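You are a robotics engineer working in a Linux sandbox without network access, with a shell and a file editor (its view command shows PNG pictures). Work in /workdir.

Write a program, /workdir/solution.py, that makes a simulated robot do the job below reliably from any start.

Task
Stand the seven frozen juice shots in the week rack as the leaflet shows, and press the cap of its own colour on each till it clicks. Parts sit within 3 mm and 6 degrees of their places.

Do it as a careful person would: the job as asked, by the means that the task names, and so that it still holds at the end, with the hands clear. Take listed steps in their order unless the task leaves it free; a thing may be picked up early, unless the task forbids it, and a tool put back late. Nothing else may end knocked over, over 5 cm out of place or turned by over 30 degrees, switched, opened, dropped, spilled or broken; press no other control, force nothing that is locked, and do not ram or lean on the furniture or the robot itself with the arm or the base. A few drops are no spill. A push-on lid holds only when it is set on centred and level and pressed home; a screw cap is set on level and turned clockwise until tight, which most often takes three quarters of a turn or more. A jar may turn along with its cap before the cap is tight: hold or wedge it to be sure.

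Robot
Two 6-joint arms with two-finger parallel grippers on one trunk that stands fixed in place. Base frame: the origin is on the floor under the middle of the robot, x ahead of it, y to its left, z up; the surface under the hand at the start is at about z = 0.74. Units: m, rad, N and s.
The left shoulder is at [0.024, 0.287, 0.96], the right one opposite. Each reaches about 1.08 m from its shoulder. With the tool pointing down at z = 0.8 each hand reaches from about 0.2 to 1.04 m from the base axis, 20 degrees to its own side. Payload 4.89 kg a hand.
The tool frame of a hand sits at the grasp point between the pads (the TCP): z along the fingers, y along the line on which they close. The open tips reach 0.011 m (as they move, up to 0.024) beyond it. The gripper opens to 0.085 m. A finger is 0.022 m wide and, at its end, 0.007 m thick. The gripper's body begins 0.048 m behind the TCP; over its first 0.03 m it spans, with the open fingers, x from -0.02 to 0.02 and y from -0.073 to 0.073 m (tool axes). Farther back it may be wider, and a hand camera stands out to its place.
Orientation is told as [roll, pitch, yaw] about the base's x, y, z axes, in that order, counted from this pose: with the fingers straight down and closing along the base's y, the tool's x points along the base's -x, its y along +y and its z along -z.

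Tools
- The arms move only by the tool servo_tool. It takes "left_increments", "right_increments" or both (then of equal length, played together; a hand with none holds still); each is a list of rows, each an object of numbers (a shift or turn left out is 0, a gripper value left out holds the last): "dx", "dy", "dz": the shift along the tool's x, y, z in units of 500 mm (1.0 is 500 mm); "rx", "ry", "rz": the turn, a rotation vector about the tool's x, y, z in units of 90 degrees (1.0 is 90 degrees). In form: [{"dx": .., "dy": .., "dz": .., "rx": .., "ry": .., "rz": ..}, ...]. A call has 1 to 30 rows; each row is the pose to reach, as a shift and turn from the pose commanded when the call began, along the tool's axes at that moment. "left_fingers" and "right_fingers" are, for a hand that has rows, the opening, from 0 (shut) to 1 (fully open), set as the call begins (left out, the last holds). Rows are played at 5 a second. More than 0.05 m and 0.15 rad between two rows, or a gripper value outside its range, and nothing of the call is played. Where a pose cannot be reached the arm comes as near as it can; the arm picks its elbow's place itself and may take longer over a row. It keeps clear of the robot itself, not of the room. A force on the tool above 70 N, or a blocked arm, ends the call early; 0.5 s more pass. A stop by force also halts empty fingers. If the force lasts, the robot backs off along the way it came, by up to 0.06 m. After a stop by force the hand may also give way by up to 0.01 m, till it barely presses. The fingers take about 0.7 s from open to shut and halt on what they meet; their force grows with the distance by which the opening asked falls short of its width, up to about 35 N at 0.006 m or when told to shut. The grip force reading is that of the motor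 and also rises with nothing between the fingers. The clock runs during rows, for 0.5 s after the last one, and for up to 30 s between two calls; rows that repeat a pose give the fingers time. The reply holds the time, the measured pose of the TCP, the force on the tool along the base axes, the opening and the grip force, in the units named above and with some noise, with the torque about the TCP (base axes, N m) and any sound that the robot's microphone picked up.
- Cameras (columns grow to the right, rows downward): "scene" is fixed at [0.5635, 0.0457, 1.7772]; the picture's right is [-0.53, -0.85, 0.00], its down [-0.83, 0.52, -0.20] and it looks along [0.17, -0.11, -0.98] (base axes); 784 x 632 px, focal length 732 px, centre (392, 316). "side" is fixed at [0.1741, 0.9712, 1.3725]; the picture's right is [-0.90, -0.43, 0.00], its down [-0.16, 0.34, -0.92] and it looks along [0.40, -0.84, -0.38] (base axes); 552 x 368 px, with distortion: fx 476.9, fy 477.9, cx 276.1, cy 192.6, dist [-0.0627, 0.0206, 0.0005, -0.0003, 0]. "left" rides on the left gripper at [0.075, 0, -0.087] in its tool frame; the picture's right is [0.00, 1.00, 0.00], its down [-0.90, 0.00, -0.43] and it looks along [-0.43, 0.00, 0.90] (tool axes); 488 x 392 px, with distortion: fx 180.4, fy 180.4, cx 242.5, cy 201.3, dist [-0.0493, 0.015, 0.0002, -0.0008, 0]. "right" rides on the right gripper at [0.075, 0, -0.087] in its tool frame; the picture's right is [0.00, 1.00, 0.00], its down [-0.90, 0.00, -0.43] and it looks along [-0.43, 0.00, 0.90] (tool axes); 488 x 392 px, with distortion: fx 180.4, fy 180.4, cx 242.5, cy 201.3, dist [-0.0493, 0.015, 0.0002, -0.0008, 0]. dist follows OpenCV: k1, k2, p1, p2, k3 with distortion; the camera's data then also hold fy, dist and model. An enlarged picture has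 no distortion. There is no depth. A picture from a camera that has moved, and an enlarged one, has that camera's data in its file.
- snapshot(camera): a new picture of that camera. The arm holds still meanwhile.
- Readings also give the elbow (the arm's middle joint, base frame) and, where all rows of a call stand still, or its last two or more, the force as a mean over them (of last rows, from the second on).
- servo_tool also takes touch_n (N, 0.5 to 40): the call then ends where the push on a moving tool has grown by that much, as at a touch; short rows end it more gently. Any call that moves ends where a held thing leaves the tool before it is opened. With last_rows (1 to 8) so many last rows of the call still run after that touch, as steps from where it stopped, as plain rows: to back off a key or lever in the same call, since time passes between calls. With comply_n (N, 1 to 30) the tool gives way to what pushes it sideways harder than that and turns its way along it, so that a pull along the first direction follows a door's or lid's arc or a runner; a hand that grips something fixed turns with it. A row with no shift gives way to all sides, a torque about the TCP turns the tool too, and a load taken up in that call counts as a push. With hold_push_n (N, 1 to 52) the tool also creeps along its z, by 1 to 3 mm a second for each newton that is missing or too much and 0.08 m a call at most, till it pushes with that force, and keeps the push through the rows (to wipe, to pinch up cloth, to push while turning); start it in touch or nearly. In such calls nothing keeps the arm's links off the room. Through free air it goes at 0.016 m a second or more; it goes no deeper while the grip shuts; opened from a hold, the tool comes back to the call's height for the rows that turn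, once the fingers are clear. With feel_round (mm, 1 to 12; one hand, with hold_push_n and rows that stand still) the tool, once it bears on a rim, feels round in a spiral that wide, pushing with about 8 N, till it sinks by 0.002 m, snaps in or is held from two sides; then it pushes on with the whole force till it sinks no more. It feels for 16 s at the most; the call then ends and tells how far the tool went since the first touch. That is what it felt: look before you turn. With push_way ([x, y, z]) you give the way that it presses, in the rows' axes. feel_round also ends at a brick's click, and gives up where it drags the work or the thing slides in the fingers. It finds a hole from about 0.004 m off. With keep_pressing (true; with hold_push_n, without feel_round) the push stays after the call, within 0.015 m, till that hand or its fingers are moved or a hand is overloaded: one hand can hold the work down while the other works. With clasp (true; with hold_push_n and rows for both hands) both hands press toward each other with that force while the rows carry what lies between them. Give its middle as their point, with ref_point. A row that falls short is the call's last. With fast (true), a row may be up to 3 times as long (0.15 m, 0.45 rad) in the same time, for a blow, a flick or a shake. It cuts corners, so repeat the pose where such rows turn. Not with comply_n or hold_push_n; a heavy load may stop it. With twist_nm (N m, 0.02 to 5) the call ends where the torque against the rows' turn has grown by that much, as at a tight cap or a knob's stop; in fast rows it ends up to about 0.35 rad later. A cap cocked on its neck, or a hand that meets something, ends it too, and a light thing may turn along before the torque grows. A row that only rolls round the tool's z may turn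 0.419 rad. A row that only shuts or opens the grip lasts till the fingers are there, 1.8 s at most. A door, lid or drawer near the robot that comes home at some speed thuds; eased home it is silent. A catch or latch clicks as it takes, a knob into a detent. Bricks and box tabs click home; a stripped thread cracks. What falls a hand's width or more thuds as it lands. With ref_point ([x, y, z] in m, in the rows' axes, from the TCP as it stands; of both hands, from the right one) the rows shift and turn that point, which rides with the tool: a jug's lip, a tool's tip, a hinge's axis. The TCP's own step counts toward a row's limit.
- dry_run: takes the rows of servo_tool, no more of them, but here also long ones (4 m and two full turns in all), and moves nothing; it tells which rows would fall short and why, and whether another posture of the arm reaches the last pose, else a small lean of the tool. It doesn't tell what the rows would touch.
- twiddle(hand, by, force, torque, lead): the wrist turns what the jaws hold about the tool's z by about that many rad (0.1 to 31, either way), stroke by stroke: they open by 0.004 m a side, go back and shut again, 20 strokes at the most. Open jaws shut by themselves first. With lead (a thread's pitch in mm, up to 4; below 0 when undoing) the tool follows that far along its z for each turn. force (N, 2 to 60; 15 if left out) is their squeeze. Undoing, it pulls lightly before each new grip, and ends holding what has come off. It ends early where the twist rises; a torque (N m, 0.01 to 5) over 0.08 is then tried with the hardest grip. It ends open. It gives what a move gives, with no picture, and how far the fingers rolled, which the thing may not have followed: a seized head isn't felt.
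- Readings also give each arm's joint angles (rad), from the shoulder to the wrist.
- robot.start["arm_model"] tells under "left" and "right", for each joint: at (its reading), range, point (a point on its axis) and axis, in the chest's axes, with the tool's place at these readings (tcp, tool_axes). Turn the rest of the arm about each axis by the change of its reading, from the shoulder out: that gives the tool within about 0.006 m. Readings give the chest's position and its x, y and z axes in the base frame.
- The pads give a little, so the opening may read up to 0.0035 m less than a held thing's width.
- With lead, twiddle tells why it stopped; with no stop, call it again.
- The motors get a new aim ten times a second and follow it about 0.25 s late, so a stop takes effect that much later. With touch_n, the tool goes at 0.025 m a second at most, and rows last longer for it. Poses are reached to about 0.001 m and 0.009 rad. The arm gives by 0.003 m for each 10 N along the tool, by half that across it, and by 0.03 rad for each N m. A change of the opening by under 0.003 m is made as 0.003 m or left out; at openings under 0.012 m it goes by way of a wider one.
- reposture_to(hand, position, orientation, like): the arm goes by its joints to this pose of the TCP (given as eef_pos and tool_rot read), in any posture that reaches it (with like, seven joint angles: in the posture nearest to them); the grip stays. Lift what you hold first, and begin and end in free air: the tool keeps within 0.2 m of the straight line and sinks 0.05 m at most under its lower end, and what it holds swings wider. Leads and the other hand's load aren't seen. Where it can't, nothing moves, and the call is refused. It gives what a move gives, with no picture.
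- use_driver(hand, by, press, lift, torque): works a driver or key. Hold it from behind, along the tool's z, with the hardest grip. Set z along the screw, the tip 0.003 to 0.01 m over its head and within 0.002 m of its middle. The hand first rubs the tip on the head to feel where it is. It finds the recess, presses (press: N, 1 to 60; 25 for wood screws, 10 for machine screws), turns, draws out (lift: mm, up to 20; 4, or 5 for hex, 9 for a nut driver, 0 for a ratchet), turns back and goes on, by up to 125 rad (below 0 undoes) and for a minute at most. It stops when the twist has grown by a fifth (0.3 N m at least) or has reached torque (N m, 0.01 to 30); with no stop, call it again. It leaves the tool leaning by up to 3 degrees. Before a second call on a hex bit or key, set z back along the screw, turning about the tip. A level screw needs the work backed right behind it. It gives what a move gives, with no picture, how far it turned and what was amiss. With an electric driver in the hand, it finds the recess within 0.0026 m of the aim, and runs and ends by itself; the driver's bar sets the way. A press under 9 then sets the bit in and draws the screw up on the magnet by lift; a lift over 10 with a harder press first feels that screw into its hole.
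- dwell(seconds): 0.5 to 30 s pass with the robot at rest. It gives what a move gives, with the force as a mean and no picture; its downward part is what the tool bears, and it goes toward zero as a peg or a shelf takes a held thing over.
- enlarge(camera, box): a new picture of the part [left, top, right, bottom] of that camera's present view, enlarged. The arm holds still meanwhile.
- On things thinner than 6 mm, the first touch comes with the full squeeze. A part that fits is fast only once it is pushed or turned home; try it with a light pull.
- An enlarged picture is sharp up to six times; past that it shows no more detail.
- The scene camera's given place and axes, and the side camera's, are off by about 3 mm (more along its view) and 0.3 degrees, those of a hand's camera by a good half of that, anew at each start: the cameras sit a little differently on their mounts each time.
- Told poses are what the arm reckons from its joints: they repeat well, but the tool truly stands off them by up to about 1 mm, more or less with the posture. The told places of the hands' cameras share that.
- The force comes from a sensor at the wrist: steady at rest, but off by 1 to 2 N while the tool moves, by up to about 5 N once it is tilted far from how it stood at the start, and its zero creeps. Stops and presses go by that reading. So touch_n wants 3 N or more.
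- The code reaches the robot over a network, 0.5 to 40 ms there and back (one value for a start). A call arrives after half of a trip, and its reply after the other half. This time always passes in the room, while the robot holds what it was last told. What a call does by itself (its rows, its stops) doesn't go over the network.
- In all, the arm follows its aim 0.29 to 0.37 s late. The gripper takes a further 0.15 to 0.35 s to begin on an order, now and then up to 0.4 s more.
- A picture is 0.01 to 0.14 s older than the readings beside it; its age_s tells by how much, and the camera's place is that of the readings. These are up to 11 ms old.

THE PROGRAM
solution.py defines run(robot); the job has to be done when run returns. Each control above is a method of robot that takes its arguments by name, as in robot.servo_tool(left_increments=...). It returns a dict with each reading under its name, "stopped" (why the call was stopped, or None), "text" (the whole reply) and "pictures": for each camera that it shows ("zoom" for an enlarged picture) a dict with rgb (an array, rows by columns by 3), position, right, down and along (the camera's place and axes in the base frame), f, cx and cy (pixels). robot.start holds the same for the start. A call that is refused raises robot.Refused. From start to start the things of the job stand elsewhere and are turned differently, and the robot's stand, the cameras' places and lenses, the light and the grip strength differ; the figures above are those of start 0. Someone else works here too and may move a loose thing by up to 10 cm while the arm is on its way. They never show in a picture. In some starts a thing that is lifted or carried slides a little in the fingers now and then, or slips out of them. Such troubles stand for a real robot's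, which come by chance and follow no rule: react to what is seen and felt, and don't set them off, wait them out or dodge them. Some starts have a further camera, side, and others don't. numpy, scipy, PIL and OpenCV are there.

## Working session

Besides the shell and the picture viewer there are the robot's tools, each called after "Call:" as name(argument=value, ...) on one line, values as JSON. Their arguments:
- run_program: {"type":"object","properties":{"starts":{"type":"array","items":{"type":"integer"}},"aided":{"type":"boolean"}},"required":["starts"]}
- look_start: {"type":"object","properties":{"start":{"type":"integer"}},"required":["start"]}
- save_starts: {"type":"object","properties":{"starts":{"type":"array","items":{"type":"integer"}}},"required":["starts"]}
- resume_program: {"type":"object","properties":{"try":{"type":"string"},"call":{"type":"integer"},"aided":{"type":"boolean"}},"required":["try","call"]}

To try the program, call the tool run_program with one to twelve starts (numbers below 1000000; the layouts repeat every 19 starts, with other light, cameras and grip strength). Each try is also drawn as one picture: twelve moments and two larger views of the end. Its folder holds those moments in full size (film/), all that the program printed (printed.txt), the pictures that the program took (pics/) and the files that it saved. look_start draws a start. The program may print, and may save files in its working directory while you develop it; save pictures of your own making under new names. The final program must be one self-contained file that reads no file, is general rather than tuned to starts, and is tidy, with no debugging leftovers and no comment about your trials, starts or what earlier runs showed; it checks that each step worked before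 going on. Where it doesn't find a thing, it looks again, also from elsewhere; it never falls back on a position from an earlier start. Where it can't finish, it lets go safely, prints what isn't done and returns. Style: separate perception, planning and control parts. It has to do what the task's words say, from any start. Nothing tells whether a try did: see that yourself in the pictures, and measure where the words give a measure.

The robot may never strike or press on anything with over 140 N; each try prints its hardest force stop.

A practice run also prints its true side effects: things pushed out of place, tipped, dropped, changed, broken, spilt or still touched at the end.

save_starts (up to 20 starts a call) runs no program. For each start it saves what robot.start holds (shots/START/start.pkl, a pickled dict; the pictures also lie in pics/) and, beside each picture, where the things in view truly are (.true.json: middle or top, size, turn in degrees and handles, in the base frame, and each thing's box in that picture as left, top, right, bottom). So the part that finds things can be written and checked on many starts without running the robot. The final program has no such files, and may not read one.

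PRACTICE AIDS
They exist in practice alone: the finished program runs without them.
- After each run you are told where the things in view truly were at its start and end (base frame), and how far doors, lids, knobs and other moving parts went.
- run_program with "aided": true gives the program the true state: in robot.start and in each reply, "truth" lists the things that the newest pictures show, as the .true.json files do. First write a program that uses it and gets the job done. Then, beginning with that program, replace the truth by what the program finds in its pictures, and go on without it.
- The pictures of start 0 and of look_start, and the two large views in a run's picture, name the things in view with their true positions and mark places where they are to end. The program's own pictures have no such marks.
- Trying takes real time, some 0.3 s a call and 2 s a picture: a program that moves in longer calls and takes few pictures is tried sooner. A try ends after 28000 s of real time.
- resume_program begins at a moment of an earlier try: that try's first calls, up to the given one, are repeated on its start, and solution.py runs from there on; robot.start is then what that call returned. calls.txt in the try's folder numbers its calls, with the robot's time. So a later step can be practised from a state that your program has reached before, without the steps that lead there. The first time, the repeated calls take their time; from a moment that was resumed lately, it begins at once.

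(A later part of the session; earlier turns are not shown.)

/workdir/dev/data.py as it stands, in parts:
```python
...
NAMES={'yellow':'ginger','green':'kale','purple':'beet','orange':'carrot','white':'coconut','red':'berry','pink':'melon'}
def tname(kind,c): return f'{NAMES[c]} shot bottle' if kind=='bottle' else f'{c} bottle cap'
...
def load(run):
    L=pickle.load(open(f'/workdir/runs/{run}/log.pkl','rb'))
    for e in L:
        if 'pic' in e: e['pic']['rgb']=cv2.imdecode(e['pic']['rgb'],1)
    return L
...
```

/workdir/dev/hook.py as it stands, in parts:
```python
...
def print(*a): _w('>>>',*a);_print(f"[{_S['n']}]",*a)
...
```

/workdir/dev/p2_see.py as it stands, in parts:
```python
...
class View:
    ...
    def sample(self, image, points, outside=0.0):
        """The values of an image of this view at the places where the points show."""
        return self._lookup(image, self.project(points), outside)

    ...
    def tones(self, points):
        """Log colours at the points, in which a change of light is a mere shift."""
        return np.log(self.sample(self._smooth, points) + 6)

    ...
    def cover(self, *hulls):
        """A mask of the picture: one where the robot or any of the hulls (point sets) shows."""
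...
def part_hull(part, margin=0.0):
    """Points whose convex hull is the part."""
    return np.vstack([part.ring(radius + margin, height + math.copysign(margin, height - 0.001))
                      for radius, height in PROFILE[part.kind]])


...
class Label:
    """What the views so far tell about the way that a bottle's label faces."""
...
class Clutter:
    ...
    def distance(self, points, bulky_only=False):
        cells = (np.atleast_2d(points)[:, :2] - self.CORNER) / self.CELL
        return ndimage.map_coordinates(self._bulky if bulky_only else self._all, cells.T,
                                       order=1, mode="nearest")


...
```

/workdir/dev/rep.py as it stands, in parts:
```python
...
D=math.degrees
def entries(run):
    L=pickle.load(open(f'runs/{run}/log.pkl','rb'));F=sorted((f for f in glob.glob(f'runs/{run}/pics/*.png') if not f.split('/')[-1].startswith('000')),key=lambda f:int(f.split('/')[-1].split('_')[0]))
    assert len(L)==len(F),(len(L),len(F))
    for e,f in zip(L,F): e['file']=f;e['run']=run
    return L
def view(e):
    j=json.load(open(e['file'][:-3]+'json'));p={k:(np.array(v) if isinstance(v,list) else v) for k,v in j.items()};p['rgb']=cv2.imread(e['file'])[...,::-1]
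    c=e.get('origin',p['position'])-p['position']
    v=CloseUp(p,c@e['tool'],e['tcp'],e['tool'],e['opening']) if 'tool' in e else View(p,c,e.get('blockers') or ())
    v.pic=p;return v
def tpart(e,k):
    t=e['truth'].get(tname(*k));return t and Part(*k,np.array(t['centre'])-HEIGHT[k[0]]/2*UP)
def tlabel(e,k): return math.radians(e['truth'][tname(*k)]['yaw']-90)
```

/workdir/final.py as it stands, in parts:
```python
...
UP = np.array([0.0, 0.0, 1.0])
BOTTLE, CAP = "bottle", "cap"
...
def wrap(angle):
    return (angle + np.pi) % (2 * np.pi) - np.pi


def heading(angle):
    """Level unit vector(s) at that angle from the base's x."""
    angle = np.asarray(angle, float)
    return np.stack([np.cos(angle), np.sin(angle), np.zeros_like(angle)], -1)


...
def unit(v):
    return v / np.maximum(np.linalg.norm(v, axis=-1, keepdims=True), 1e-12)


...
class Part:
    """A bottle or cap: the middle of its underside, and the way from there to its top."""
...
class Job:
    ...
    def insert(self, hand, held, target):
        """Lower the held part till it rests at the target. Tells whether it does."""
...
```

```bash
cd /workdir && cat dev/p4_ctrl.py dev/p5_job.py
```

```text
# ======================================================================================
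# Control
# ======================================================================================

HAND_DOWN = np.diag([-1.0, 1.0, -1.0])      # tool axes from which the orientation is counted
ROW_SHIFT, ROW_TURN, MAX_ROWS = 0.045, 0.135, 26


class Hand:
    """One arm with its gripper: moves it through poses and keeps its last readings."""

    def __init__(self, robot, side):
        self.robot, self.side = robot, side
        self.reach = Reach(robot.start["arm_model"][side], np.array(robot.start["chest position"]))
        self.shut = False       # whether the fingers were last told to shut
        self.clicks = 0         # how many snaps and clicks its moves have made
        self._read(robot.start)
        self._trust_readings()

    def _read(self, reply):
        side = self.side
        self.tcp = np.array(reply[f"{side}_eef_pos"])
        self.axes = Rotation.from_euler("xyz", reply[f"{side}_tool_rot"]).as_matrix() @ HAND_DOWN
        self.opening = reply[f"{side}_grip_width"]
        self.stopped = reply["stopped"] or ("short by" in reply["text"] and "out of reach")
        self.clicks += sum("heard" in line and ("snap" in line or "click" in line)
                           for line in reply["text"].splitlines())

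    def _trust_readings(self):
        """Take the measured pose as the commanded one."""
        left, along = self.axes[:, 1], self.axes[:, 2]
        yaw = math.atan2(-left[0], left[1])
        tilt = math.atan2(along @ heading(yaw), -along[2])
        self.pose = self.reach.unwound(Pose(self.tcp.copy(), yaw, tilt))
        self._aim_axes = self.axes.copy()

    def _play(self, poses, opening=None, **options):
        """One servo call through the poses. Tells whether it ran to its end."""
        shifts = [(pose.tcp - self.pose.tcp) @ self._aim_axes for pose in poses]
        turns = Rotation.from_matrix([self._aim_axes.T @ pose.axes for pose in poses]).as_rotvec()
        rows = np.hstack([np.divide(shifts, 0.5), turns / (np.pi / 2)])
        lead_in = np.linspace(0, rows[0], int(np.linalg.norm(turns[0]) / ROW_TURN) + 2)[1:-1]
        options[f"{self.side}_increments"] = [dict(zip(("dx", "dy", "dz", "rx", "ry", "rz"), row))
                                              for row in np.vstack([lead_in, rows]).tolist()]
        if opening is not None:
            options[f"{self.side}_fingers"] = float(opening / FULL_OPENING)
            self.shut = opening == 0
        self._read(self.robot.servo_tool(**options))
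        self.pose, self._aim_axes = poses[-1], poses[-1].axes
        if self.stopped and "on the row's line" in self.stopped:
            self.pose = self.pose.at_height(self.tcp[2])
        elif self.stopped or "hold_push_n" in options:
            self._trust_readings()
        return not self.stopped

    @property
    def holding(self):
        return self.shut and self.opening > 0.008

    def move(self, route, opening=None, pace=1.0):
        """Go through the way points, starting and stopping softly. Tells whether it got through."""
        poses, start = [], self.pose
        for end in route:
            turn = abs(end.yaw - start.yaw) + abs(end.tilt - start.tilt)
            length = max(distance(end.tcp, start.tcp) / ROW_SHIFT, turn / ROW_TURN) / pace
            if length > 1e-3:
                steps = np.ones(math.ceil(length) + (length > 1))
                steps[[0, -1]] = 0.5
                poses += [blend(start, end, share) for share in np.cumsum(steps) / steps.sum()]
            start = end
        poses.append(start)
        size = math.ceil(len(poses) / math.ceil(len(poses) / MAX_ROWS))
        return all(self._play(poses[i:i + size], opening) for i in range(0, len(poses), size))

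    def travel(self, route, opening=None, pace=1.0):
        """Move through free air and make up for any drift of the aim. Tells whether it arrived."""
        end = route[-1]
        if self.move(route, opening, pace) and (distance(self.tcp, end.tcp) > 0.0018
                                                or distance(self.axes, end.axes).max() > 0.014):
            self._trust_readings()
            self.move([end])
        return not self.stopped and distance(self.tcp, end.tcp) < 0.006

    def shift(self, by, pace=0.5):
        return self.move([self.pose.shifted(by)], pace=pace)

    def miss(self, point, target):
        """The way from a point of the tool frame to the target, by the readings."""
        return target - self.tcp - self.axes @ point

    def centre(self, point, target):
        """Bring a point of the tool frame right over or under the target."""
        for _ in range(3):
            miss = self.miss(point, target) * (1, 1, 0)
            if np.linalg.norm(miss) < 0.0005 or not self.shift(miss):
                break

    def lower(self, by, touch=4.0):
        """Go straight down gently. Tells whether it got there without touching anything."""
        end, rows = self.pose.shifted(-by * UP), np.clip(math.ceil(by / 0.004), 1, MAX_ROWS)
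        return self._play([blend(self.pose, end, (row + 1) / rows) for row in range(rows)],
                          touch_n=touch)

    def set_fingers(self, opening):
        self._play([self.pose] * 4, opening)

    def push_down(self, force, **options):
        """Creep down till the push has that force."""
        way = (-UP @ self._aim_axes).tolist()
        self._play([self.pose] * 10, hold_push_n=force, push_way=way, **options)

    def relax(self):
        """Stop pressing: aim at where the hand is."""
        self.move([self.pose.at_height(self.tcp[2])], pace=0.2)


# ======================================================================================
# The job
# ======================================================================================

ROUNDS, TRIES = 3, 4        # a part that resists waits for the others of its step
LABEL_SURE, LABEL_SLACK, LABEL_UNSEEN = np.radians([3.2, 4.0, 15])
RIM_HEIGHT = {BOTTLE: RACK_TOP - HOLE_FLOOR, CAP: HEIGHT[BOTTLE] - CAP_SEAT}    # above the seat


class Setback(Exception):
    """A step did not work out."""


class NotFound(Setback):
    """A part was searched for in vain."""


class Stuck(Exception):
    """It is not safe to go on."""


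def name(key):
    return f"{key[1]} {key[0]}"


class Job:
    def __init__(self, robot):
        self.robot = robot
        self.hands = {side: Hand(robot, side) for side in ("left", "right")}
        self.reaches = {side: hand.reach for side, hand in self.hands.items()}
        self.cameras = {side: HandCamera(robot, hand) for side, hand in self.hands.items()}
        self.scene_correction = np.zeros(3)
        self.bench = None
        self.refits = Counter()     # how often each part was in its seat, but not quite right
        self.busy = None        # the hand that is away from its rest; only one is at a time

    # ---- The steps of the leaflet ----------------------------------------------------

    def do(self):
        self.prepare()
        for _ in range(2):
            for row, kind in itertools.product(ROWS, (BOTTLE, CAP)):
                self.do_step([(kind, self.bench.colours[hole]) for hole in row])
            if self.review():
                break

    def do_step(self, keys):
        for key in keys * ROUNDS:
            for _ in range(TRIES):
                if not self.bench.is_due(key):
                    break
                try:
                    self.bench.survey(self.overview())
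                    self.advance(key)
                except (Setback, self.robot.Refused) as setback:
                    print(f"{name(key)}: {setback}")
                    if self.busy:
                        self.busy.reach.mishaps.append(self.busy.pose)
                    if isinstance(setback, NotFound):
                        break
                finally:
                    self.rest()

    def advance(self, key):
        """Find a part, and bring it to its seat or a step nearer to it."""
        bench = self.bench
        part, seat, room = self.locate(key), bench.seat(key).base, Room(bench, key)
        on_bottle = part.kind == CAP and part.upright and distance(part.base, seat) < 0.008
        if on_bottle and self.refits[key] != 2:     # after two presses it is set on anew
            return self.press_with_finger_tips(part)
        if not part.upright:
            hop = plan_righting(room, self.reaches, part)
        elif part.label and part.label.doubt > LABEL_UNSEEN:
            hop = first_plan(plans_aside(room, self.reaches, part, part.base,
                                         np.pi - part.label.way))
        else:
            turn = part.label and bench.front - part.label.way
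            hop = plan_seating(room, self.reaches, part, seat, turn)
        if hop is None:
            return self.make_room(part)
        self.refits[key] += on_bottle
        self.carry_out(hop, part, to_seat=np.allclose(hop.goal.base, seat))

    def make_room(self, part):
        """Set aside a loose part that is in the way of taking this one, or else drag this one."""
        bench = self.bench
        for other in sorted(bench.loose.values(), key=lambda p: distance(p.middle, part.middle)):
            if other.key != part.key and distance(other.middle, part.middle) < 0.08:
                other = self.locate(other.key)
                for hop in plans_aside(Room(bench, other.key), self.reaches, other, other.base):
                    return self.carry_out(hop, other, to_seat=False)
        if part.kind == BOTTLE and not part.lying:
            raise Setback("there is no room to take it")
        stroke = roomiest_stroke(Room(bench, part.key), part)
        hand, _ = self.touch_top(part, Room(bench, part.key), stroke)
        hand.shift(stroke * (1.5 if part.lying else 1.0), pace=0.1)
        hand.set_fingers(0.0)
        bench.note(part.moved_to(part.foot + stroke))

    def review(self):
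        """Check that the capped bottles all still stand in the rack. Tells whether they do."""
        bench, view = self.bench, self.overview()
        bench.survey(view)
        doubtful = [key for key in bench.placed if not bench.shows_seated(view, key)]
        for key in doubtful:
            try:
                seat = bench.seat(key)
                if not bench.confirm(self.look_at(seat.middle, 0.05, key), seat, 0.006):
                    bench.placed -= {key, (CAP, key[1])}
            except Setback as setback:
                print(f"{name(key)}: {setback}")
        self.rest()
        return all(key in bench.placed for key in doubtful)

    def report(self):
        keys = itertools.product((BOTTLE, CAP), TONES)
        undone = [name(key) for key in keys if not (self.bench and key in self.bench.placed)]
        print(f"Not in place: {', '.join(undone)}." if undone
              else "All seven shots stand in the rack with their caps on.")

    # ---- Looking ---------------------------------------------------------------------

    def overview(self):
        picture = self.robot.snapshot(camera="scene")["pictures"]["scene"]
        arms = [hull for hand in self.hands.values() for hull in hand.reach.hulls(hand.pose)]
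        return View(picture, self.scene_correction, arms)

    def wide_views(self):
        """Views of the whole working area: from above, then from each raised hand."""
        yield self.overview()
        yield self.overview()
        for side, hand in self.hands.items():
            raised = hand.reach.park.shifted(0.12 * UP)
            hand.move([raised, Pose(raised.tcp * (1.7, 0.2, 1), 0.0, 0.4)], FULL_OPENING)
            view = self.cameras[side].look(hand.tcp, 1.0)
            hand.move([raised, hand.reach.park])
            yield view

    def prepare(self):
        """Rest the hands, read the leaflet, and find the rack as the hands' cameras see it."""
        for side, hand in self.hands.items():
            hand.move([hand.reach.park.at_height(hand.tcp[2]), hand.reach.park], FULL_OPENING)
            if not self.cameras[side].calibrate():
                self.cameras[side].calibrate()
        for view in self.wide_views():
            leaflet, leaflet_support = find_leaflet(view)
            colours, (rack, rack_support) = read_leaflet(view, leaflet), find_rack(view, leaflet)
            if colours and min(leaflet_support, rack_support) > LEAST_FRAME_SUPPORT:
                break
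        else:
            raise Setback("the leaflet and the rack were not both found")
        self.bench = Bench(leaflet, rack, colours)
        self.bench.survey(view)
        try:
            view = self.look_at(rack.to_base((0, 0), RACK_TOP + 0.02), 0.12)
        except Setback as setback:
            return print(f"rack: {setback}")
        finally:
            self.rest()
        near, support = fit_rack(view, rack, view.cover(*map(part_hull, self.bench.parts)))
        if support > LEAST_FRAME_SUPPORT:
            dx, dy, _ = self.scene_correction = np.array([near.x - rack.x, near.y - rack.y, 0.0])
            self.bench = Bench(Frame(leaflet.x + dx, leaflet.y + dy, leaflet.yaw), near, colours)

    def look_at(self, point, radius, key=None, worth=np.zeros_like, slanting=False):
        """Bring a hand's camera over a point and take a view of it."""
        plan = plan_look(Room(self.bench, key), self.reaches, point, worth, slanting,
                         self.busy and self.busy.side)
        if plan is None:
            raise Setback("no hand can get a look at it")
        side, pose = plan
        self.go(self.hands[side], pose, LOOK_OPENING)
        return self.cameras[side].look(point, radius)

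    def locate(self, key):
        """Find a part with a hand's camera: its place, how it lies, and a bottle's label."""
        bench = self.bench
        for place, span in bench.places_to_search(key):
            with contextlib.suppress(Setback):
                view = self.look_at(place + HEIGHT[key[0]] / 2 * UP, 0.035 + span, key)
                part = bench.recognise(view, key, place, span)
                if part and (span > KNOWN_SPAN or part.lying):
                    part = self.look_again(part, view.origin)
                if part:
                    bench.note(part := self.study_label(part))
                    return part
            bench.loose.pop(key, None)
        raise NotFound("it was not found")

    def look_again(self, part, first_eye):
        """Make sure of a part that is not as expected, from a side that shows more of it."""
        on_edge = part.lying and part.kind == CAP
        way = part.axis if on_edge else unit(np.cross(
            part.axis if part.lying else first_eye - part.middle, UP))
        view = self.look_at(part.middle, 0.06, part.key,
                            lambda sides: np.abs(heading(sides) @ way), on_edge)
        return self.bench.orient(view, self.confirm(view, part, 0.005))

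    def study_label(self, part):
        """Look at an upright bottle from other sides till it is sure where its label faces."""
        for _ in range(3):
            if part.label and part.label.doubt > LABEL_SURE:
                view = self.look_at(part.middle, 0.045, part.key, part.label.worth)
                part = self.confirm(view, part, 0.006)
        return part

    def glance(self, hand, part, span):
        """The part as the hand's camera shows it from where the hand is."""
        return self.confirm(self.cameras[hand.side].look(part.middle, 0.05), part, span)

    def confirm(self, view, part, span):
        seen = self.bench.confirm(view, part, span)
        if seen is None:
            raise Setback("it is not where it should be")
        return seen

    # ---- Moving ----------------------------------------------------------------------

    def go(self, hand, pose, opening=None, held=None):
        """Travel to a pose clear of everything, with the fingers so open or holding a part."""
        if self.busy is not hand:
            self.rest()
        self.busy, pose = hand, hand.reach.unwound(pose)
        balls = hand_balls(opening or hand.opening)
        if held:
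            balls = np.vstack([balls, part_balls(held)])
        route = plan_route(Room(self.bench), hand.reach, hand.pose, pose, balls)
        if route is None:
            raise Setback("there is no clear way to it")
        if not hand.travel(route, opening, 0.7 if held else 1.0):
            raise Setback(f"the arm did not get there ({hand.stopped or 'it fell short'})")

    def rest(self):
        """Take the busy hand, empty, up from where it works and back to its rest."""
        hand, self.busy = self.busy, None
        if hand is None:
            return
        if hand.holding:
            hand.set_fingers(hand.opening + 0.009)
        park, balls = hand.reach.park, hand_balls(hand.opening)
        for _ in range(3):
            if hand.tcp[2] < hover(hand.pose, hand.opening).tcp[2] - 0.003:
                hand.move([hover(hand.pose, hand.opening)], pace=0.6)
            route = plan_route(Room(self.bench), hand.reach, hand.pose, park, balls)
            inward = -0.12 * heading(hand.reach.bearing(hand.tcp)) + 0.03 * UP
            if hand.travel(route or [hand.pose.shifted(inward), park]):
                return
        raise Stuck(f"the {hand.side} arm cannot get back to its rest")

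    # ---- Picking and placing ---------------------------------------------------------

    def carry_out(self, hop, part, to_seat):
        """Take a part and place it. One that cannot be placed goes back to where it was."""
        hand, bench = self.hands[hop.side], self.bench
        part = self.take(hand, part, hop.pick)
        taken_at, held = hand.pose, part.to_tool(hand.tcp, hand.axes)
        del bench.loose[part.key]
        try:
            self.carry(hand, held, hop.place.shifted(lift_of(hop.goal) * UP), lift_of(part))
            if part.label:
                part.label.turn(hop.turn)
            if to_seat:
                self.seat(hand, held)
            else:
                self.set_down(hand, held, hop.place)
                bench.note(hop.goal)
        except Setback:
            hand.reach.mishaps.append(hand.pose)
            if hand.holding:
                self.put_back(hand, held, taken_at, lift_of(part))
            elif hand.shut:
                bench.last_seen[part.key] = held.to_base(hand.tcp, hand.axes).middle
                raise Setback("it slipped out of the fingers") from None
            raise

    def take(self, hand, part, pose):
        """Close the fingers on a part, looking on the way. Gives the part as last seen."""
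        opening = PICK_OPENING[part.kind]
        self.go(hand, hover(pose, opening), opening)
        seen = self.glance(hand, part, 0.012)
        if distance(seen.middle, part.middle) > 0.005:
            raise Setback("it was moved")
        grasp = part.to_tool(pose.tcp, pose.axes).middle
        hand.centre(grasp, seen.middle)
        if not hand.lower(-hand.miss(grasp, seen.middle)[2]):
            raise Setback("the fingers met something on their way down")
        seen = self.glance(hand, seen, 0.005)
        if np.linalg.norm(hand.miss(grasp, seen.middle)[:2]) > 0.0015:
            hand.centre(grasp, seen.middle)
        hand.set_fingers(0.0)
        closing = hand.axes[:, 1]
        if abs(hand.opening - part.width(closing)) > 0.003:
            hand.set_fingers(opening)
            raise Setback("the fingers did not close on it")
        return replace(seen, base=seen.base + closing * ((hand.tcp - seen.middle) @ closing))

    def carry(self, hand, held, pose, lift):
        if not hand.shift(lift * UP, pace=0.6):
            raise Setback("it could not be lifted")
        self.go(hand, pose, held=held)
        if not hand.holding:
            raise Setback("the hand is empty")

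    def set_down(self, hand, held, pose):
        """Lower the held part to the table, with the hand at about that pose, and let go."""
        hand.lower(hand.tcp[2] - pose.tcp[2] + 0.005)
        if not hand.holding or hand.tcp[2] > pose.tcp[2] + 0.008:
            raise Setback("something is in the way of setting it down")
        hand.set_fingers(PICK_OPENING[held.kind])

    def put_back(self, hand, held, taken_at, lift):
        """Set the held part down where it was taken, or else on a free spot."""
        part, raised = held.to_base(taken_at.tcp, taken_at.axes), taken_at.tcp[2] + lift
        for spot in (part.foot, *free_spots(Room(self.bench), part.foot)):
            pose = taken_at.shifted(spot - part.foot)
            try:
                self.carry(hand, held, pose.at_height(raised), max(raised - hand.tcp[2], 0.0))
                self.set_down(hand, held, pose)
                return self.bench.note(replace(part.moved_to(spot), label=None))
            except Setback as setback:
                print(f"{name(held.key)}: {setback}")
                if not hand.holding:
                    return
        hand.lower(hand.tcp[2] - TABLE)

    def seat(self, hand, held):
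        """From above its seat: put the held part in, press a cap home, let go and check."""
        above, clicks = hand.pose, hand.clicks
        for _ in range(3):
            held, target = self.line_up(hand, held)
            if self.insert(hand, held, target):
                break
            if not (hand.holding and hand.move([hand.pose.at_height(above.tcp[2])], pace=0.5)):
                raise Setback("it was lost at its seat")
        else:
            raise Setback("it does not go in")
        for depth in (0.011, 0.004, 0.004) if held.kind == CAP else ():
            if hand.clicks > clicks or not hand.shift(-depth * UP, pace=0.06):
                break
        hand.relax()
        hand.set_fingers(RELEASE_OPENING[held.kind])
        hand.move([hover(hand.pose, hand.opening)], pace=0.6)
        self.bench.note(part := replace(held, base=target, axis=UP))
        if held.kind == CAP and hand.clicks == clicks:
            raise Setback("it did not click")
        self.accept(self.study_label(self.glance(hand, part, 0.005)))

    def line_up(self, hand, held):
        """Look at the held part and its seat. Gives both, with a label turned to the front."""
        bench = self.bench
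        between = (held.to_base(hand.tcp, hand.axes).middle + bench.seat(held.key).middle) / 2
        view = self.cameras[hand.side].look(between, 0.085)
        part, support = fit_held(view, held.to_base(view.tcp, view.tool))
        if support < LEAST_SUPPORT[held.kind]:
            raise Setback("it does not sit right in the fingers")
        target = bench.find_seat(view, part)
        if target is None:
            raise Setback("its seat is not where it was")
        if part.label:
            part.label.observe(view, part, view.cover())
            turn = np.clip(wrap(bench.front - part.label.way), -0.1, 0.1)
            if abs(turn) > 0.025:
                hand.move([replace(hand.pose, yaw=hand.pose.yaw + turn)])
                part.label.turn(turn)
        return part.to_tool(view.tcp, view.tool), target

    def insert(self, hand, held, target):
        """Lower the held part till it rests at the target. Tells whether it does."""
        def height():
            return -hand.miss(held.base, target)[2]

        over = hand.pose.shifted(hand.miss(held.base, target) * (1, 1, 0))
        hand.move([over, over.shifted((RIM_HEIGHT[held.kind] + 0.01 - height()) * UP)], pace=0.5)
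        hand.centre(held.base, target)
        for touch in (5.0, 8.0):
            if hand.holding and height() > 0.0045:
                hand.lower(height() + 0.005, touch)
        if hand.holding and abs(height() - RIM_HEIGHT[held.kind]) < 0.005:
            hand.push_down(8.0, feel_round=4)
        return hand.holding and height() <= 0.0045

    def touch_top(self, part, room, stroke=np.zeros(3)):
        """Set shut finger tips lightly on a part. Gives the hand, and its height as planned."""
        plan = plan_press(room, self.reaches, part, stroke)
        if plan is None:
            raise Setback("there is no room for the finger tips")
        hand, pose = self.hands[plan[0]], plan[1]
        self.go(hand, hover(pose, 0.0), 0.0)
        if hand.lower(hand.tcp[2] - pose.tcp[2] + 0.005, touch=5.0):
            raise Setback("the finger tips did not meet it")
        if hand.tcp[2] > pose.tcp[2] + 0.008:
            raise Setback("the finger tips met something else")
        return hand, pose.tcp[2]

    def press_with_finger_tips(self, cap):
        """Press home a cap that rests on its bottle."""
        self.refits[cap.key] += 1
        hand, seated = self.touch_top(cap, Room(self.bench, cap.key, (BOTTLE, cap.colour)))
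        clicks = hand.clicks
        hand.push_down(30.0)
        hand.shift(0.015 * UP)
        if hand.clicks == clicks and not hand.lower(0.015) and hand.tcp[2] > seated + 0.0008:
            raise Setback("it does not go home")
        hand.move([hover(hand.pose, 0.0)], pace=0.6)
        hand.set_fingers(LOOK_OPENING)
        self.accept(self.glance(hand, cap, 0.005))

    def accept(self, part):
        """Count a part that was seen in its seat as placed, unless its label is askew."""
        if part.label and abs(wrap(part.label.way - self.bench.front)) > LABEL_SLACK:
            self.refits[part.key] += 1
            if self.refits[part.key] < TRIES:
                raise Setback("its label does not face the front")
        del self.bench.loose[part.key]
        self.bench.placed.add(part.key)


def run(robot):
    job = Job(robot)
    try:
        job.do()
    except (Setback, Stuck, robot.Refused) as reason:
        print(f"Stopped: {reason}")
    job.report()
```

```bash
cd /workdir && cat dev/t46.py; echo ------; cat dev/t42.py; echo ------; cat dev/rep.py; echo ------; cat dev/hook.py; ls runs | tr '\n' ' '
```

```text
import sys;sys.path.insert(0,'dev')
from rep import *
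rows=[]
for run,ns in(('016_start19',(11,30,32,54)),('015_start104',(13,15,17,19))):
  for e in entries(run):
    if e['n'] in ns:
        v=view(e);k=(BOTTLE,'yellow');b=Part(*(e['res'] if e['tag']!='held' else e['part']));tl=tlabel(e,k)
        W=tl+np.radians(np.arange(-120,120,0.5));Z=np.linspace(0.06,0.018,84)
        P=b.base+0.0178*heading(W)[None]+Z[:,None,None]*UP
        im=np.clip(v.sample(v.rgb,P)*1.5,0,255).astype(np.uint8)[...,::-1].copy()
        im=cv2.resize(im,None,fx=1.6,fy=1.6)
        for z in(0.028,0.031,0.035,0.043,0.047,0.05): y=int((0.06-z)/0.042*im.shape[0]);cv2.line(im,(0,y),(20,y),(0,255,255))
        L=Label('yellow');L.observe(v,b,v.cover());g=np.full((60,im.shape[1],3),255,np.uint8)
        for i,w in enumerate(W): cv2.circle(g,(int(i*1.6),int(30-25*L.votes[int(round(D(w)))%360])),1,(0,0,0))
        cv2.line(g,(0,30),(900,30),(200,200,200))
        txt(im,f"{run} {e['n']}");rows.append(np.vstack([im,g]))
cv2.imwrite('v/lab2.png',np.vstack([np.hstack(rows[i:i+2]) for i in range(0,len(rows),2)]))
------
import sys;sys.path.insert(0,'dev')
from data import *
import os
for run in sorted(os.listdir('runs')):
    if run[:3] not in sys.argv[1:] or not os.path.exists(f'runs/{run}/log.pkl'): continue
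    L=pickle.load(open(f'runs/{run}/log.pkl','rb'))
    o=[]
    for c in NAMES:
        h=[]
        for e in L:
            T=e['truth'];b=T.get(tname('bottle',c));r=T.get('week rack')
            if e.get('tag')=='survey' and ('bottle',c) in e['placed'] and b:
                y=round((b['yaw']-r['yaw']+180)%360-180)
                if not h or h[-1][1]!=y: h.append((e['n'],y,('cap',c) in e['placed']))
        o.append('>'.join(f"{y}{'c' if cp else ''}" for n,y,cp in h))
    print(run,' '.join(o))
------
"""replay helpers for hook logs"""
import sys;sys.path.insert(0,'dev')
from data import *
exec(open('final.py').read())
D=math.degrees
def entries(run):
    L=pickle.load(open(f'runs/{run}/log.pkl','rb'));F=sorted((f for f in glob.glob(f'runs/{run}/pics/*.png') if not f.split('/')[-1].startswith('000')),key=lambda f:int(f.split('/')[-1].split('_')[0]))
    assert len(L)==len(F),(len(L),len(F))
    for e,f in zip(L,F): e['file']=f;e['run']=run
    return L
def view(e):
    j=json.load(open(e['file'][:-3]+'json'));p={k:(np.array(v) if isinstance(v,list) else v) for k,v in j.items()};p['rgb']=cv2.imread(e['file'])[...,::-1]
    c=e.get('origin',p['position'])-p['position']
    v=CloseUp(p,c@e['tool'],e['tcp'],e['tool'],e['opening']) if 'tool' in e else View(p,c,e.get('blockers') or ())
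    v.pic=p;return v
def tpart(e,k):
    t=e['truth'].get(tname(*k));return t and Part(*k,np.array(t['centre'])-HEIGHT[k[0]]/2*UP)
def tlabel(e,k): return math.radians(e['truth'][tname(*k)]['yaw']-90)
------


# ---- DEV HOOK (not part of the final program) ----
import pickle as _pk, time as _tm, traceback as _tb
_N={'yellow':'ginger','green':'kale','purple':'beet','orange':'carrot','white':'coconut','red':'berry','pink':'melon'}
_tn=lambda k:f'{_N[k[1]]} shot bottle' if k[0]==BOTTLE else f'{k[1]} bottle cap'
_S=dict(n=0,T={},log=[],f=None,cur=None)
_D=math.degrees
def _w(*a): _S['f'].write(f"[{_S['n']}] "+' '.join(map(str,a))+'\n');_S['f'].flush()
def _mm(v): return '('+' '.join(f'{1000*x:.1f}' for x in v)+')'
class _Spy:
    def __init__(s,r): s._r=r;s.start=r.start;s.Refused=r.Refused;_S['T'].update({t['name']:t for t in r.start.get('truth',[])})
    def __getattr__(s,m):
        def call(**k):
            r=getattr(s._r,m)(**k);_S['n']+=1
            for t in r.get('truth',[]):
                o=_S['T'].get(t['name'])
                if o and (np.linalg.norm(np.subtract(t['centre'],o['centre']))>0.003 or abs(t['tilt']-o['tilt'])>8) and t['name']!=_S['cur']: _w('   ~~MOVED',t['name'],o['centre'],'->',t['centre'],'tilt',t['tilt'],'yaw',o['yaw'],t['yaw'])
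                _S['T'][t['name']]=t
            if m!='servo_tool': _S['last']=dict(n=_S['n'],truth=dict(_S['T']));_S['log'].append(_S['last'])
            else:
                x=[l for l in r['text'].splitlines() if 'heard' in l or 'since the first' in l or 'short' in l]
                side='left' if 'left_increments' in k else 'right'
                if x or (r['stopped'] and 'changed by as much' not in r['stopped']): _w('   !',(r['stopped'] or '')[:90],x,'F',r[side+'_wrist_force'],r[side+'_eef_pos'])
            return r
        return call
def _err(p):
    t=p and p.colour and _S['T'].get(_tn(p.key))
    if not t: return _mm(p.middle) if p else ''
    o='err'+_mm(p.middle-t['centre'])+(f" TILT{t['tilt']}" if t['tilt']>3 else '')
    if p.label: o+=f" lab {_D(wrap(p.label.way-math.radians(t['yaw']-90))):.0f}"
    return o
def _wrap(owner,n,after=None,before=None):
    g=globals();f=getattr(owner,n) if owner else g[n]
    def h(*a,**k):
        if before: before(*a,**k)
        r=f(*a,**k)
        if after: after(r,*a,**k)
        return r
    setattr(owner,n,h) if owner else g.__setitem__(n,h)
_sup=[]
for _n in('fit_standing','fit_lying','fit_held','fit_hole','fit_rack'): _wrap(None,_n,lambda r,*a,_n=_n,**k:_sup.append(f'{_n[4:]} {best_of(r)[1] if isinstance(r,list) else r[1]:.2f}'))
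def _fl(): x=' '.join(_sup[-4:]);_sup.clear();return x
def _lab(p): return f' doubt {_D(p.label.doubt):.0f}' if p and p.label else ''
def _tag(tag,view,**k): _S['last'].update(tag=tag,origin=view.origin,**{a:getattr(view,a) for a in('tcp','tool') if hasattr(view,a)},blockers=[np.float32(b) for b in view.blockers] if tag=='survey' else None,**k)
_pp=lambda p:p and (p.kind,p.colour,p.base.copy(),p.axis.copy())
_wrap(HandCamera,'look',lambda r,s,*a:_S['last'].update(opening=s.hand.opening,side=s.hand.side))
_wrap(Bench,'recognise',lambda r,s,v,k,p,sp:(_tag('recognise',v,key=k,place=p,span=sp,res=_pp(r)),_w('  recognise',name(k),sp,_fl(),'NONE' if r is None else ('' if r.upright else f'AXIS {np.round(r.axis,2)} ')+_err(r)+_lab(r))),lambda *a:_sup.clear())
_wrap(Bench,'confirm',lambda r,s,v,p,sp:(_tag('confirm',v,part=_pp(p),span=sp,res=_pp(r)),_w('  confirm',sp,_fl(),'NONE' if r is None else 'd'+_mm(r.base-p.base)+' '+_err(r)+_lab(r))),lambda *a:_sup.clear())
def _seat(r,s,v,h):
    _tag('held',v,part=_pp(h),res=r);T=_S['T'];o=''
    if r is not None and 'week rack' in T and _tn(h.key) in T:
        t=T['week rack'];g=Frame(*t['centre'][:2],math.radians(t['yaw'])).to_base(HOLES[s.colours.index(h.colour)],0.) if h.kind==BOTTLE else np.array(T[_tn((BOTTLE,h.colour))]['centre'])
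        o='seat err'+_mm((r-g)[:2])+' REL'+_mm(((r-g)-(h.middle-T[_tn(h.key)]['centre']))[:2])
    _w('  held',_fl(),_err(h),'NO SEAT' if r is None else o)
_wrap(Bench,'find_seat',_seat)
def _sv(r,s,v):
    _tag('survey',v,placed=set(s.placed),loose={k:_pp(p) for k,p in s.loose.items()},rack=(s.rack.x,s.rack.y,s.rack.yaw));_sup.clear();T=_S['T'];o=[]
    for k in s.keys:
        if k in s.placed: continue
        if k not in s.loose: o.append('MISSING '+name(k))
        elif _tn(k) in T and np.linalg.norm(s.loose[k].middle-T[_tn(k)]['centre'])>0.007: o.append('OFF '+name(k)+_err(s.loose[k]))
    if 'week rack' in T and np.hypot(s.rack.x-T['week rack']['centre'][0],s.rack.y-T['week rack']['centre'][1])>0.004: o.append(f"RACK OFF {s.rack} {T['week rack']}")
    if o: _w('  survey',*o)
_wrap(Bench,'survey',_sv)
def _hop(s,h,p,to_seat):
    _w(f' hop {h.side} tilt {_D(h.pick.tilt):.0f}>{_D(h.place.tilt):.0f} yaw {_D(h.pick.yaw):.0f}>{_D(wrap(h.place.yaw)):.0f} cost {h.cost:.1f} seat {to_seat}')
_wrap(Job,'carry_out',lambda *a,**k:_S.update(cur=None),_hop)
_wrap(Job,'take',lambda r,s,h,p,*a:_S.update(cur=_tn(p.key)))
_wrap(Job,'advance',None,lambda s,k:(_S.update(cur=None),_w(name(k),f"t={_tm.time()-_S['t0']:.0f}")))
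_wrap(Job,'insert',lambda r,s,h,held,t:_w('  insert',r,'miss',_mm(h.miss(held.base,t))))
_wrap(Hand,'lower',lambda r,s,by,touch=4.0:(touch>5 or r==(touch==5)) and _w('   lower',f'{by:.4f}',touch,'free' if r else 'touch',s.tcp))
_wrap(HandCamera,'calibrate',lambda r,s:_w('calib',r,_mm(s.correction)))
_wrap(Job,'prepare',lambda r,s:_w('scene',_mm(s.scene_correction),s.bench.colours))
_wrap(None,'orient_cap',lambda r,v,c,h:_sup.append('bore %.2f'%v.support(np.stack([polygon((c.flipped() if (v.origin-c.middle)@c.axis<0 else c).ring(CAP_BORE+o,HEIGHT[CAP],24),1.0) for o in(-0.0005,0,0.0005)]),0.0003/v.pixel_size(c.middle),h).max()))
_print=print
def print(*a): _w('>>>',*a);_print(f"[{_S['n']}]",*a)
_run=run
def run(robot):
    _S['f']=open('trace.txt','w');_S['t0']=_tm.time()
    try: _run(_Spy(robot))
    except Exception: print(_tb.format_exc()[-1500:])
    finally:
        _pk.dump(_S['log'],open('log.pkl','wb'));T=_S['T']
        if 'week rack' in T:
            t=T['week rack'];R=Frame(*t['centre'][:2],math.radians(t['yaw']));o=[]
            for i,c in enumerate(_N):
                b,p=T.get(_tn((BOTTLE,c))),T.get(_tn((CAP,c)))
                if b and p: o.append(f"{1000*np.linalg.norm(R.to_local(np.array(b['centre']))-HOLES[i]):.1f}/{_D(wrap(math.radians(b['yaw'])-R.yaw)):.0f}/{1000*(p['centre'][2]-b['centre'][2]):.0f}")
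            print('final',*o)
002_start0 003_start0 004_start0 005_start0 006_start0 007_start0 007_start1 007_start15 007_start6 010_start0 010_start4 011_start1 011_start10 011_start11 011_start12 011_start15 011_start2 011_start3 011_start5 011_start6 011_start7 011_start8 011_start9 012_start9 013_start13 013_start14 013_start16 013_start17 013_start18 013_start5 014_start13 014_start14 014_start16 014_start18 014_start5 014_start9 015_start100 015_start101 015_start102 015_start103 015_start104 015_start105 015_start106 015_start107 015_start108 015_start109 015_start110 015_start111 016_start19 016_start20 016_start21 016_start22 016_start23 016_start35 016_start36 016_start56 
```

```bash
cd /workdir && cat dev/data.py | head -40; cat > dev/t47.py <<'EOF'
"""cache unrolled label bands of all logged views"""
import sys;sys.path.insert(0,'dev')
from rep import *
import os
Z=np.arange(0.010,0.0581,0.0005);W=np.radians(np.arange(360));out=[]
for run in sorted(os.listdir('runs')):
    if run[:3] not in ('011','014','015','016') or not os.path.exists(f'runs/{run}/log.pkl'): continue
    try: L=entries(run)
    except AssertionError as x: print(run,'skip',x);continue
    for e in L:
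        if e.get('tag') not in('recognise','confirm','held') or 'opening' not in e: continue
        p=e.get('part') if e['tag']=='held' else e.get('res')
        if not p or p[0]!=BOTTLE or p[3][2]<0.7: continue
        b=Part(*p);t=e['truth'].get(tname(*b.key))
        if not t or t['tilt']>5 or np.linalg.norm(b.middle-t['centre'])>0.006: continue
        v=view(e)
        others=[q for k in itertools.product((BOTTLE,CAP),NAMES) if k[1]!=b.colour and (q:=tpart(e,k))] if e['tag']!='held' else []
        hid=v.cover(*(part_hull(q,0.002) for q in others))
        P=b.base+0.0178*heading(W)[:,None]+Z[:,None]*UP
        facing=(unit((v.origin-P[:,0])*(1,1,0))*heading(W)).sum(1)
        out.append(dict(run=run,n=e['n'],tag=e['tag'],colour=b.colour,true=tlabel(e,b.key),centre=np.array(t['centre']),base=b.base,tones=np.float16(v.tones(P)-v.table),cov=np.float16(v.sample(hid,P,outside=1.0)),facing=facing,eye=v.origin))
    print(run,len(out),flush=True)
pickle.dump(out,open('dev/bands.pkl','wb'))
EOF
time python3 dev/t47.py | tail -5
```

```text
import pickle,json,glob,cv2,numpy as np,math
NAMES={'yellow':'ginger','green':'kale','purple':'beet','orange':'carrot','white':'coconut','red':'berry','pink':'melon'}
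def tname(kind,c): return f'{NAMES[c]} shot bottle' if kind=='bottle' else f'{c} bottle cap'
KEY={tname(k,c):(k,c) for k in ('bottle','cap') for c in NAMES}
def shot(i):
    s=pickle.load(open(f'/workdir/shots/{i}/start.pkl','rb'))
    T={t['name']:t for f in glob.glob(f'/workdir/shots/{i}/pics/*.true.json') for t in json.load(open(f))['things']}
    S={t['name']:t for t in json.load(open(f'/workdir/shots/{i}/pics/000_scene.true.json'))['things']}
    return s,T,S
def load(run):
    L=pickle.load(open(f'/workdir/runs/{run}/log.pkl','rb'))
    for e in L:
        if 'pic' in e: e['pic']['rgb']=cv2.imdecode(e['pic']['rgb'],1)
    return L
def mont(ims,out,cols=3,w=488,ar=392/488):
    ims=[cv2.imread(f) if isinstance(f,str) else f for f in ims];h=int(w*ar)
    ims=[cv2.resize(i,(w,h),interpolation=cv2.INTER_AREA) for i in ims]
    while len(ims)%cols: ims.append(ims[0]*0)
    cv2.imwrite(out,np.vstack([np.hstack(ims[i:i+cols]) for i in range(0,len(ims),cols)]))
def draw(im,view,strokes,col=(0,255,255),k=1):
    for a,b in (view.project(strokes).reshape(-1,2,2)+0.5)*k-0.5:
        if np.isfinite(a).all() and np.isfinite(b).all() and abs(a).max()<1e4: cv2.line(im,tuple(np.round(a*8).astype(int).tolist()),tuple(np.round(b*8).astype(int).tolist()),col,1,cv2.LINE_AA,3)
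def bgr(pic,k=1,gain=1):
    return cv2.resize(np.clip(pic['rgb'][...,::-1]*float(gain),0,255).astype(np.uint8),None,fx=k,fy=k,interpolation=cv2.INTER_CUBIC)
def txt(im,s,p=(3,14),col=(0,255,255)): cv2.putText(im,s,(int(p[0]),int(p[1])),0,0.45,col,1,cv2.LINE_AA)
COL=dict(yellow=(0,200,230),green=(0,160,0),purple=(140,0,120),orange=(0,120,255),white=(220,200,0),red=(0,0,230),pink=(200,130,255),k=(0,0,0))
def scatter(P,title,size=500):
    im=np.full((size,size,3),255,np.uint8);xy=np.array([p[:2] for p in P],float);lo,hi=xy.min(0),xy.max(0)+1e-9
    f=lambda p:(int(35+(p[0]-lo[0])/(hi[0]-lo[0])*(size-50)),int(size-25-(p[1]-lo[1])/(hi[1]-lo[1])*(size-50)))
    for a in(0,1):
        st=10**np.floor(np.log10((hi[a]-lo[a])/3));st*=[1,2,5,10][int(np.searchsorted([8,16,40],(hi[a]-lo[a])/st))]
        for t in np.arange(np.ceil(lo[a]/st),hi[a]/st)*st:
            q=f((t,lo[1]) if a==0 else(lo[0],t));cv2.line(im,q,(q[0],0) if a==0 else(size,q[1]),(230,230,230));cv2.putText(im,f'{t:.2g}',(q[0]-10,size-8) if a==0 else(0,q[1]+4),0,0.35,(0,0,0))
    for p in P:
        if p[3]=='.': cv2.circle(im,f(p),2,COL[p[2]],-1)
        else: cv2.drawMarker(im,f(p),COL[p[2]],{'+':0,'x':1}[p[3]],6)
    cv2.putText(im,title,(40,14),0,0.45,(0,0,0));return im
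016_start22 1511
016_start23 1569
016_start35 1621
016_start36 1670
016_start56 1717
real	0m43.845s
user	0m38.787s
sys	0m3.612s
```

```bash
cd /workdir && cat > dev/t48.py <<'EOF'
import sys;sys.path.insert(0,'dev')
from rep import *
B=pickle.load(open('dev/bands.pkl','rb'));Z=np.arange(0.010,0.0581,0.0005)
def rows(o,lo,hi,what='tones'):
    idx=np.clip(np.round((np.linspace(lo,hi,9)-Z[0])/0.0005).astype(int),0,len(Z)-1);return o[what][:,idx].astype(np.float32)
def base(o,mode):
    white=o['colour']=='white';r=(0.0365,0.0415) if white else (0.035,0.043)
    band,below,above=rows(o,*r),rows(o,0.028,0.031),rows(o,0.047,0.050)
    cov=np.hstack([rows(o,*x,'cov') for x in(r,(0.028,0.031),(0.047,0.05))]).max(1)
    w=np.clip(3*(o['facing']-0.45),0,1)*(1-cov)
    lo,hi=below.mean(1,keepdims=True),above.mean(1,keepdims=True)
    def mk(bare):
        ch=band-bare
        if white:
            dark=ndimage.uniform_filter(-ch.mean(2),2).max(1);return ndimage.grey_closing(dark,9,mode='wrap')/0.16
        return np.linalg.norm(ch,axis=2).mean(1)/0.5
    if 'min' in mode: mark=np.minimum(np.minimum(mk(lo),mk(hi)),mk((lo+hi)/2))
    elif 'seg' in mode:
        d=hi-lo;t=np.clip(((band.mean(1,keepdims=True)-lo)*d).sum(2,keepdims=True)/((d*d).sum(2,keepdims=True)+1e-6),0,1);mark=mk(lo+t*d) if not white else mk((lo+hi)/2)
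    else: mark=mk((lo+hi)/2)
    if 'dis' in mode: w=w*np.clip((mode['dis']-np.linalg.norm(hi-lo,axis=2)[:,0])/0.2,0,1)
    if 'typ' in mode:
        seen=w>0.5
        if seen.sum()>5:
            typ=np.median(hi[seen,0],0)
            far=np.maximum(distance(hi[:,0],typ),0)
            w=w*np.clip((mode['typ']-far)/0.2,0,1)
    return w*(2*np.minimum(mark,1)-1)
def seqs():
    S={};out=[]
    for o in B:
        k=o['run'],o['colour'];s=S.get(k)
        if s is None or abs(wrap(s[-1]['true']-o['true']))>0.02 or distance(s[-1]['centre'],o['centre'])>0.004: S[k]=s=[];out.append(s)
        s.append(o)
    return out
def ev(mode,show=False):
    E=[];unsure=0
    for s in seqs():
        L=Label(s[0]['colour'])
        for o in s:
            L.votes+=base(o,mode)
        err,dt=D(wrap(L.way-s[-1]['true'])),D(L.doubt)
        if s[0]['tag']=='held' and len(s)==1 or s[0]['tag']=='confirm' and len(s)==1:
            if dt>6: continue
        E.append((abs(err),dt,s[0]['run'],s[0]['n'],s[0]['colour'],s[0]['tag'],len(s)))
    a=np.array([e[:2] for e in E]);ok=a[:,1]<=15
    print(mode,len(E),'sure %.3f'%(a[:,1]<=3.2).mean(),'unseen',(~ok).sum(),'rms %.2f'%np.sqrt((np.minimum(a[ok,0],10)**2).mean()),'>3',(a[ok,0]>3).sum(),'>4',(a[ok,0]>4).sum(),'>6',(a[ok,0]>6).sum(),'>10',(a[ok,0]>10).sum())
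    if show:
        for e in sorted(E,reverse=True):
            if e[0]>4 and e[1]<=15: print('  ',[round(x,1) if isinstance(x,float) else x for x in e])
if __name__=='__main__':
    ev({},True)
    for m in({'min':1},{'seg':1},{'dis':.6},{'dis':.9},{'typ':.6},{'typ':.9},{'seg':1,'dis':.9},{'seg':1,'typ':.8}): ev(m)
EOF
time python3 dev/t48.py
```

```text
{} 756 sure 0.956 unseen 2 rms 1.36 >3 25 >4 7 >6 3 >10 3
   [54.5, 4.5, '011_start2', 119, 'orange', 'confirm', 1]
   [20.5, 2.5, '015_start104', 11, 'yellow', 'recognise', 5]
   [11.3, 10.3, '016_start19', 30, 'yellow', 'confirm', 7]
   [5.0, 5.0, '016_start19', 270, 'white', 'confirm', 1]
   [4.5, 5.5, '016_start56', 312, 'pink', 'confirm', 1]
   [4.0, 6.0, '011_start9', 12, 'yellow', 'recognise', 5]
   [4.0, 4.0, '015_start108', 257, 'pink', 'confirm', 1]
{'min': 1} 756 sure 0.963 unseen 1 rms 1.49 >3 34 >4 10 >6 6 >10 5
{'seg': 1} 763 sure 0.958 unseen 1 rms 1.23 >3 22 >4 7 >6 2 >10 1
{'dis': 0.6} 730 sure 0.926 unseen 3 rms 1.39 >3 30 >4 9 >6 4 >10 2
{'dis': 0.9} 757 sure 0.958 unseen 1 rms 1.32 >3 24 >4 6 >6 2 >10 2
{'typ': 0.6} 735 sure 0.967 unseen 1 rms 1.35 >3 24 >4 6 >6 3 >10 3
{'typ': 0.9} 755 sure 0.958 unseen 2 rms 1.39 >3 24 >4 7 >6 4 >10 3
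{'seg': 1, 'dis': 0.9} 760 sure 0.959 unseen 1 rms 1.25 >3 24 >4 8 >6 3 >10 0
{'seg': 1, 'typ': 0.8} 757 sure 0.964 unseen 1 rms 1.20 >3 22 >4 7 >6 1 >10 0
real	0m8.870s
user	0m8.582s
sys	0m0.440s
```

```bash
cd /workdir && cat > dev/t49.py <<'EOF'
import sys;sys.path.insert(0,'dev')
from t48 import *
for m in({'seg':1},{'seg':1,'typ':.8},{'seg':1,'typ':.7},{'seg':1,'typ':.9},{'seg':1,'typ':.8,'dis':1.1}): ev(m,True)
EOF
python3 dev/t49.py
```

```text
{'seg': 1} 763 sure 0.958 unseen 1 rms 1.23 >3 22 >4 7 >6 2 >10 1
   [13.5, 8.5, '015_start104', 11, 'yellow', 'recognise', 5]
   [6.5, 5.5, '015_start108', 257, 'pink', 'confirm', 1]
   [5.5, 5.5, '016_start56', 312, 'pink', 'confirm', 1]
   [5.0, 5.0, '016_start21', 333, 'pink', 'confirm', 1]
   [5.0, 5.0, '011_start10', 266, 'pink', 'held', 1]
   [5.0, 5.0, '016_start19', 270, 'white', 'confirm', 1]
   [4.5, 5.5, '016_start23', 480, 'pink', 'confirm', 1]
{'seg': 1, 'typ': 0.8} 757 sure 0.964 unseen 1 rms 1.20 >3 22 >4 7 >6 1 >10 0
   [6.5, 5.5, '015_start108', 257, 'pink', 'confirm', 1]
   [5.5, 5.5, '016_start56', 312, 'pink', 'confirm', 1]
   [5.0, 5.0, '016_start21', 333, 'pink', 'confirm', 1]
   [5.0, 5.0, '011_start10', 266, 'pink', 'held', 1]
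   [5.0, 5.0, '016_start19', 270, 'white', 'confirm', 1]
   [4.5, 5.5, '016_start23', 480, 'pink', 'confirm', 1]
   [4.5, 1.5, '015_start104', 11, 'yellow', 'recognise', 5]
{'seg': 1, 'typ': 0.7} 752 sure 0.964 unseen 1 rms 1.20 >3 23 >4 7 >6 1 >10 0
   [6.5, 5.5, '015_start108', 257, 'pink', 'confirm', 1]
   [5.5, 5.5, '016_start56', 312, 'pink', 'confirm', 1]
   [5.0, 5.0, '016_start21', 333, 'pink', 'confirm', 1]
   [5.0, 5.0, '011_start10', 266, 'pink', 'held', 1]
   [5.0, 5.0, '016_start19', 270, 'white', 'confirm', 1]
   [4.5, 5.5, '016_start23', 480, 'pink', 'confirm', 1]
   [4.0, 2.0, '015_start104', 11, 'yellow', 'recognise', 5]
{'seg': 1, 'typ': 0.9} 759 sure 0.963 unseen 1 rms 1.19 >3 22 >4 7 >6 1 >10 0
   [6.5, 5.5, '015_start108', 257, 'pink', 'confirm', 1]
   [5.5, 5.5, '016_start56', 312, 'pink', 'confirm', 1]
   [5.0, 5.0, '016_start21', 333, 'pink', 'confirm', 1]
   [5.0, 5.0, '011_start10', 266, 'pink', 'held', 1]
   [5.0, 5.0, '016_start19', 270, 'white', 'confirm', 1]
   [4.5, 5.5, '016_start23', 480, 'pink', 'confirm', 1]
   [4.5, 1.5, '015_start104', 11, 'yellow', 'recognise', 5]
{'seg': 1, 'typ': 0.8, 'dis': 1.1} 756 sure 0.966 unseen 1 rms 1.27 >3 23 >4 8 >6 3 >10 0
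   [10.0, 3.0, '014_start9', 11, 'yellow', 'recognise', 6]
   [8.5, 5.5, '015_start104', 11, 'yellow', 'recognise', 5]
   [6.5, 5.5, '015_start108', 257, 'pink', 'confirm', 1]
   [5.5, 5.5, '016_start56', 312, 'pink', 'confirm', 1]
   [5.0, 5.0, '016_start21', 333, 'pink', 'confirm', 1]
   [5.0, 5.0, '011_start10', 266, 'pink', 'held', 1]
   [5.0, 5.0, '016_start19', 270, 'white', 'confirm', 1]
   [4.5, 5.5, '016_start23', 480, 'pink', 'confirm', 1]
```

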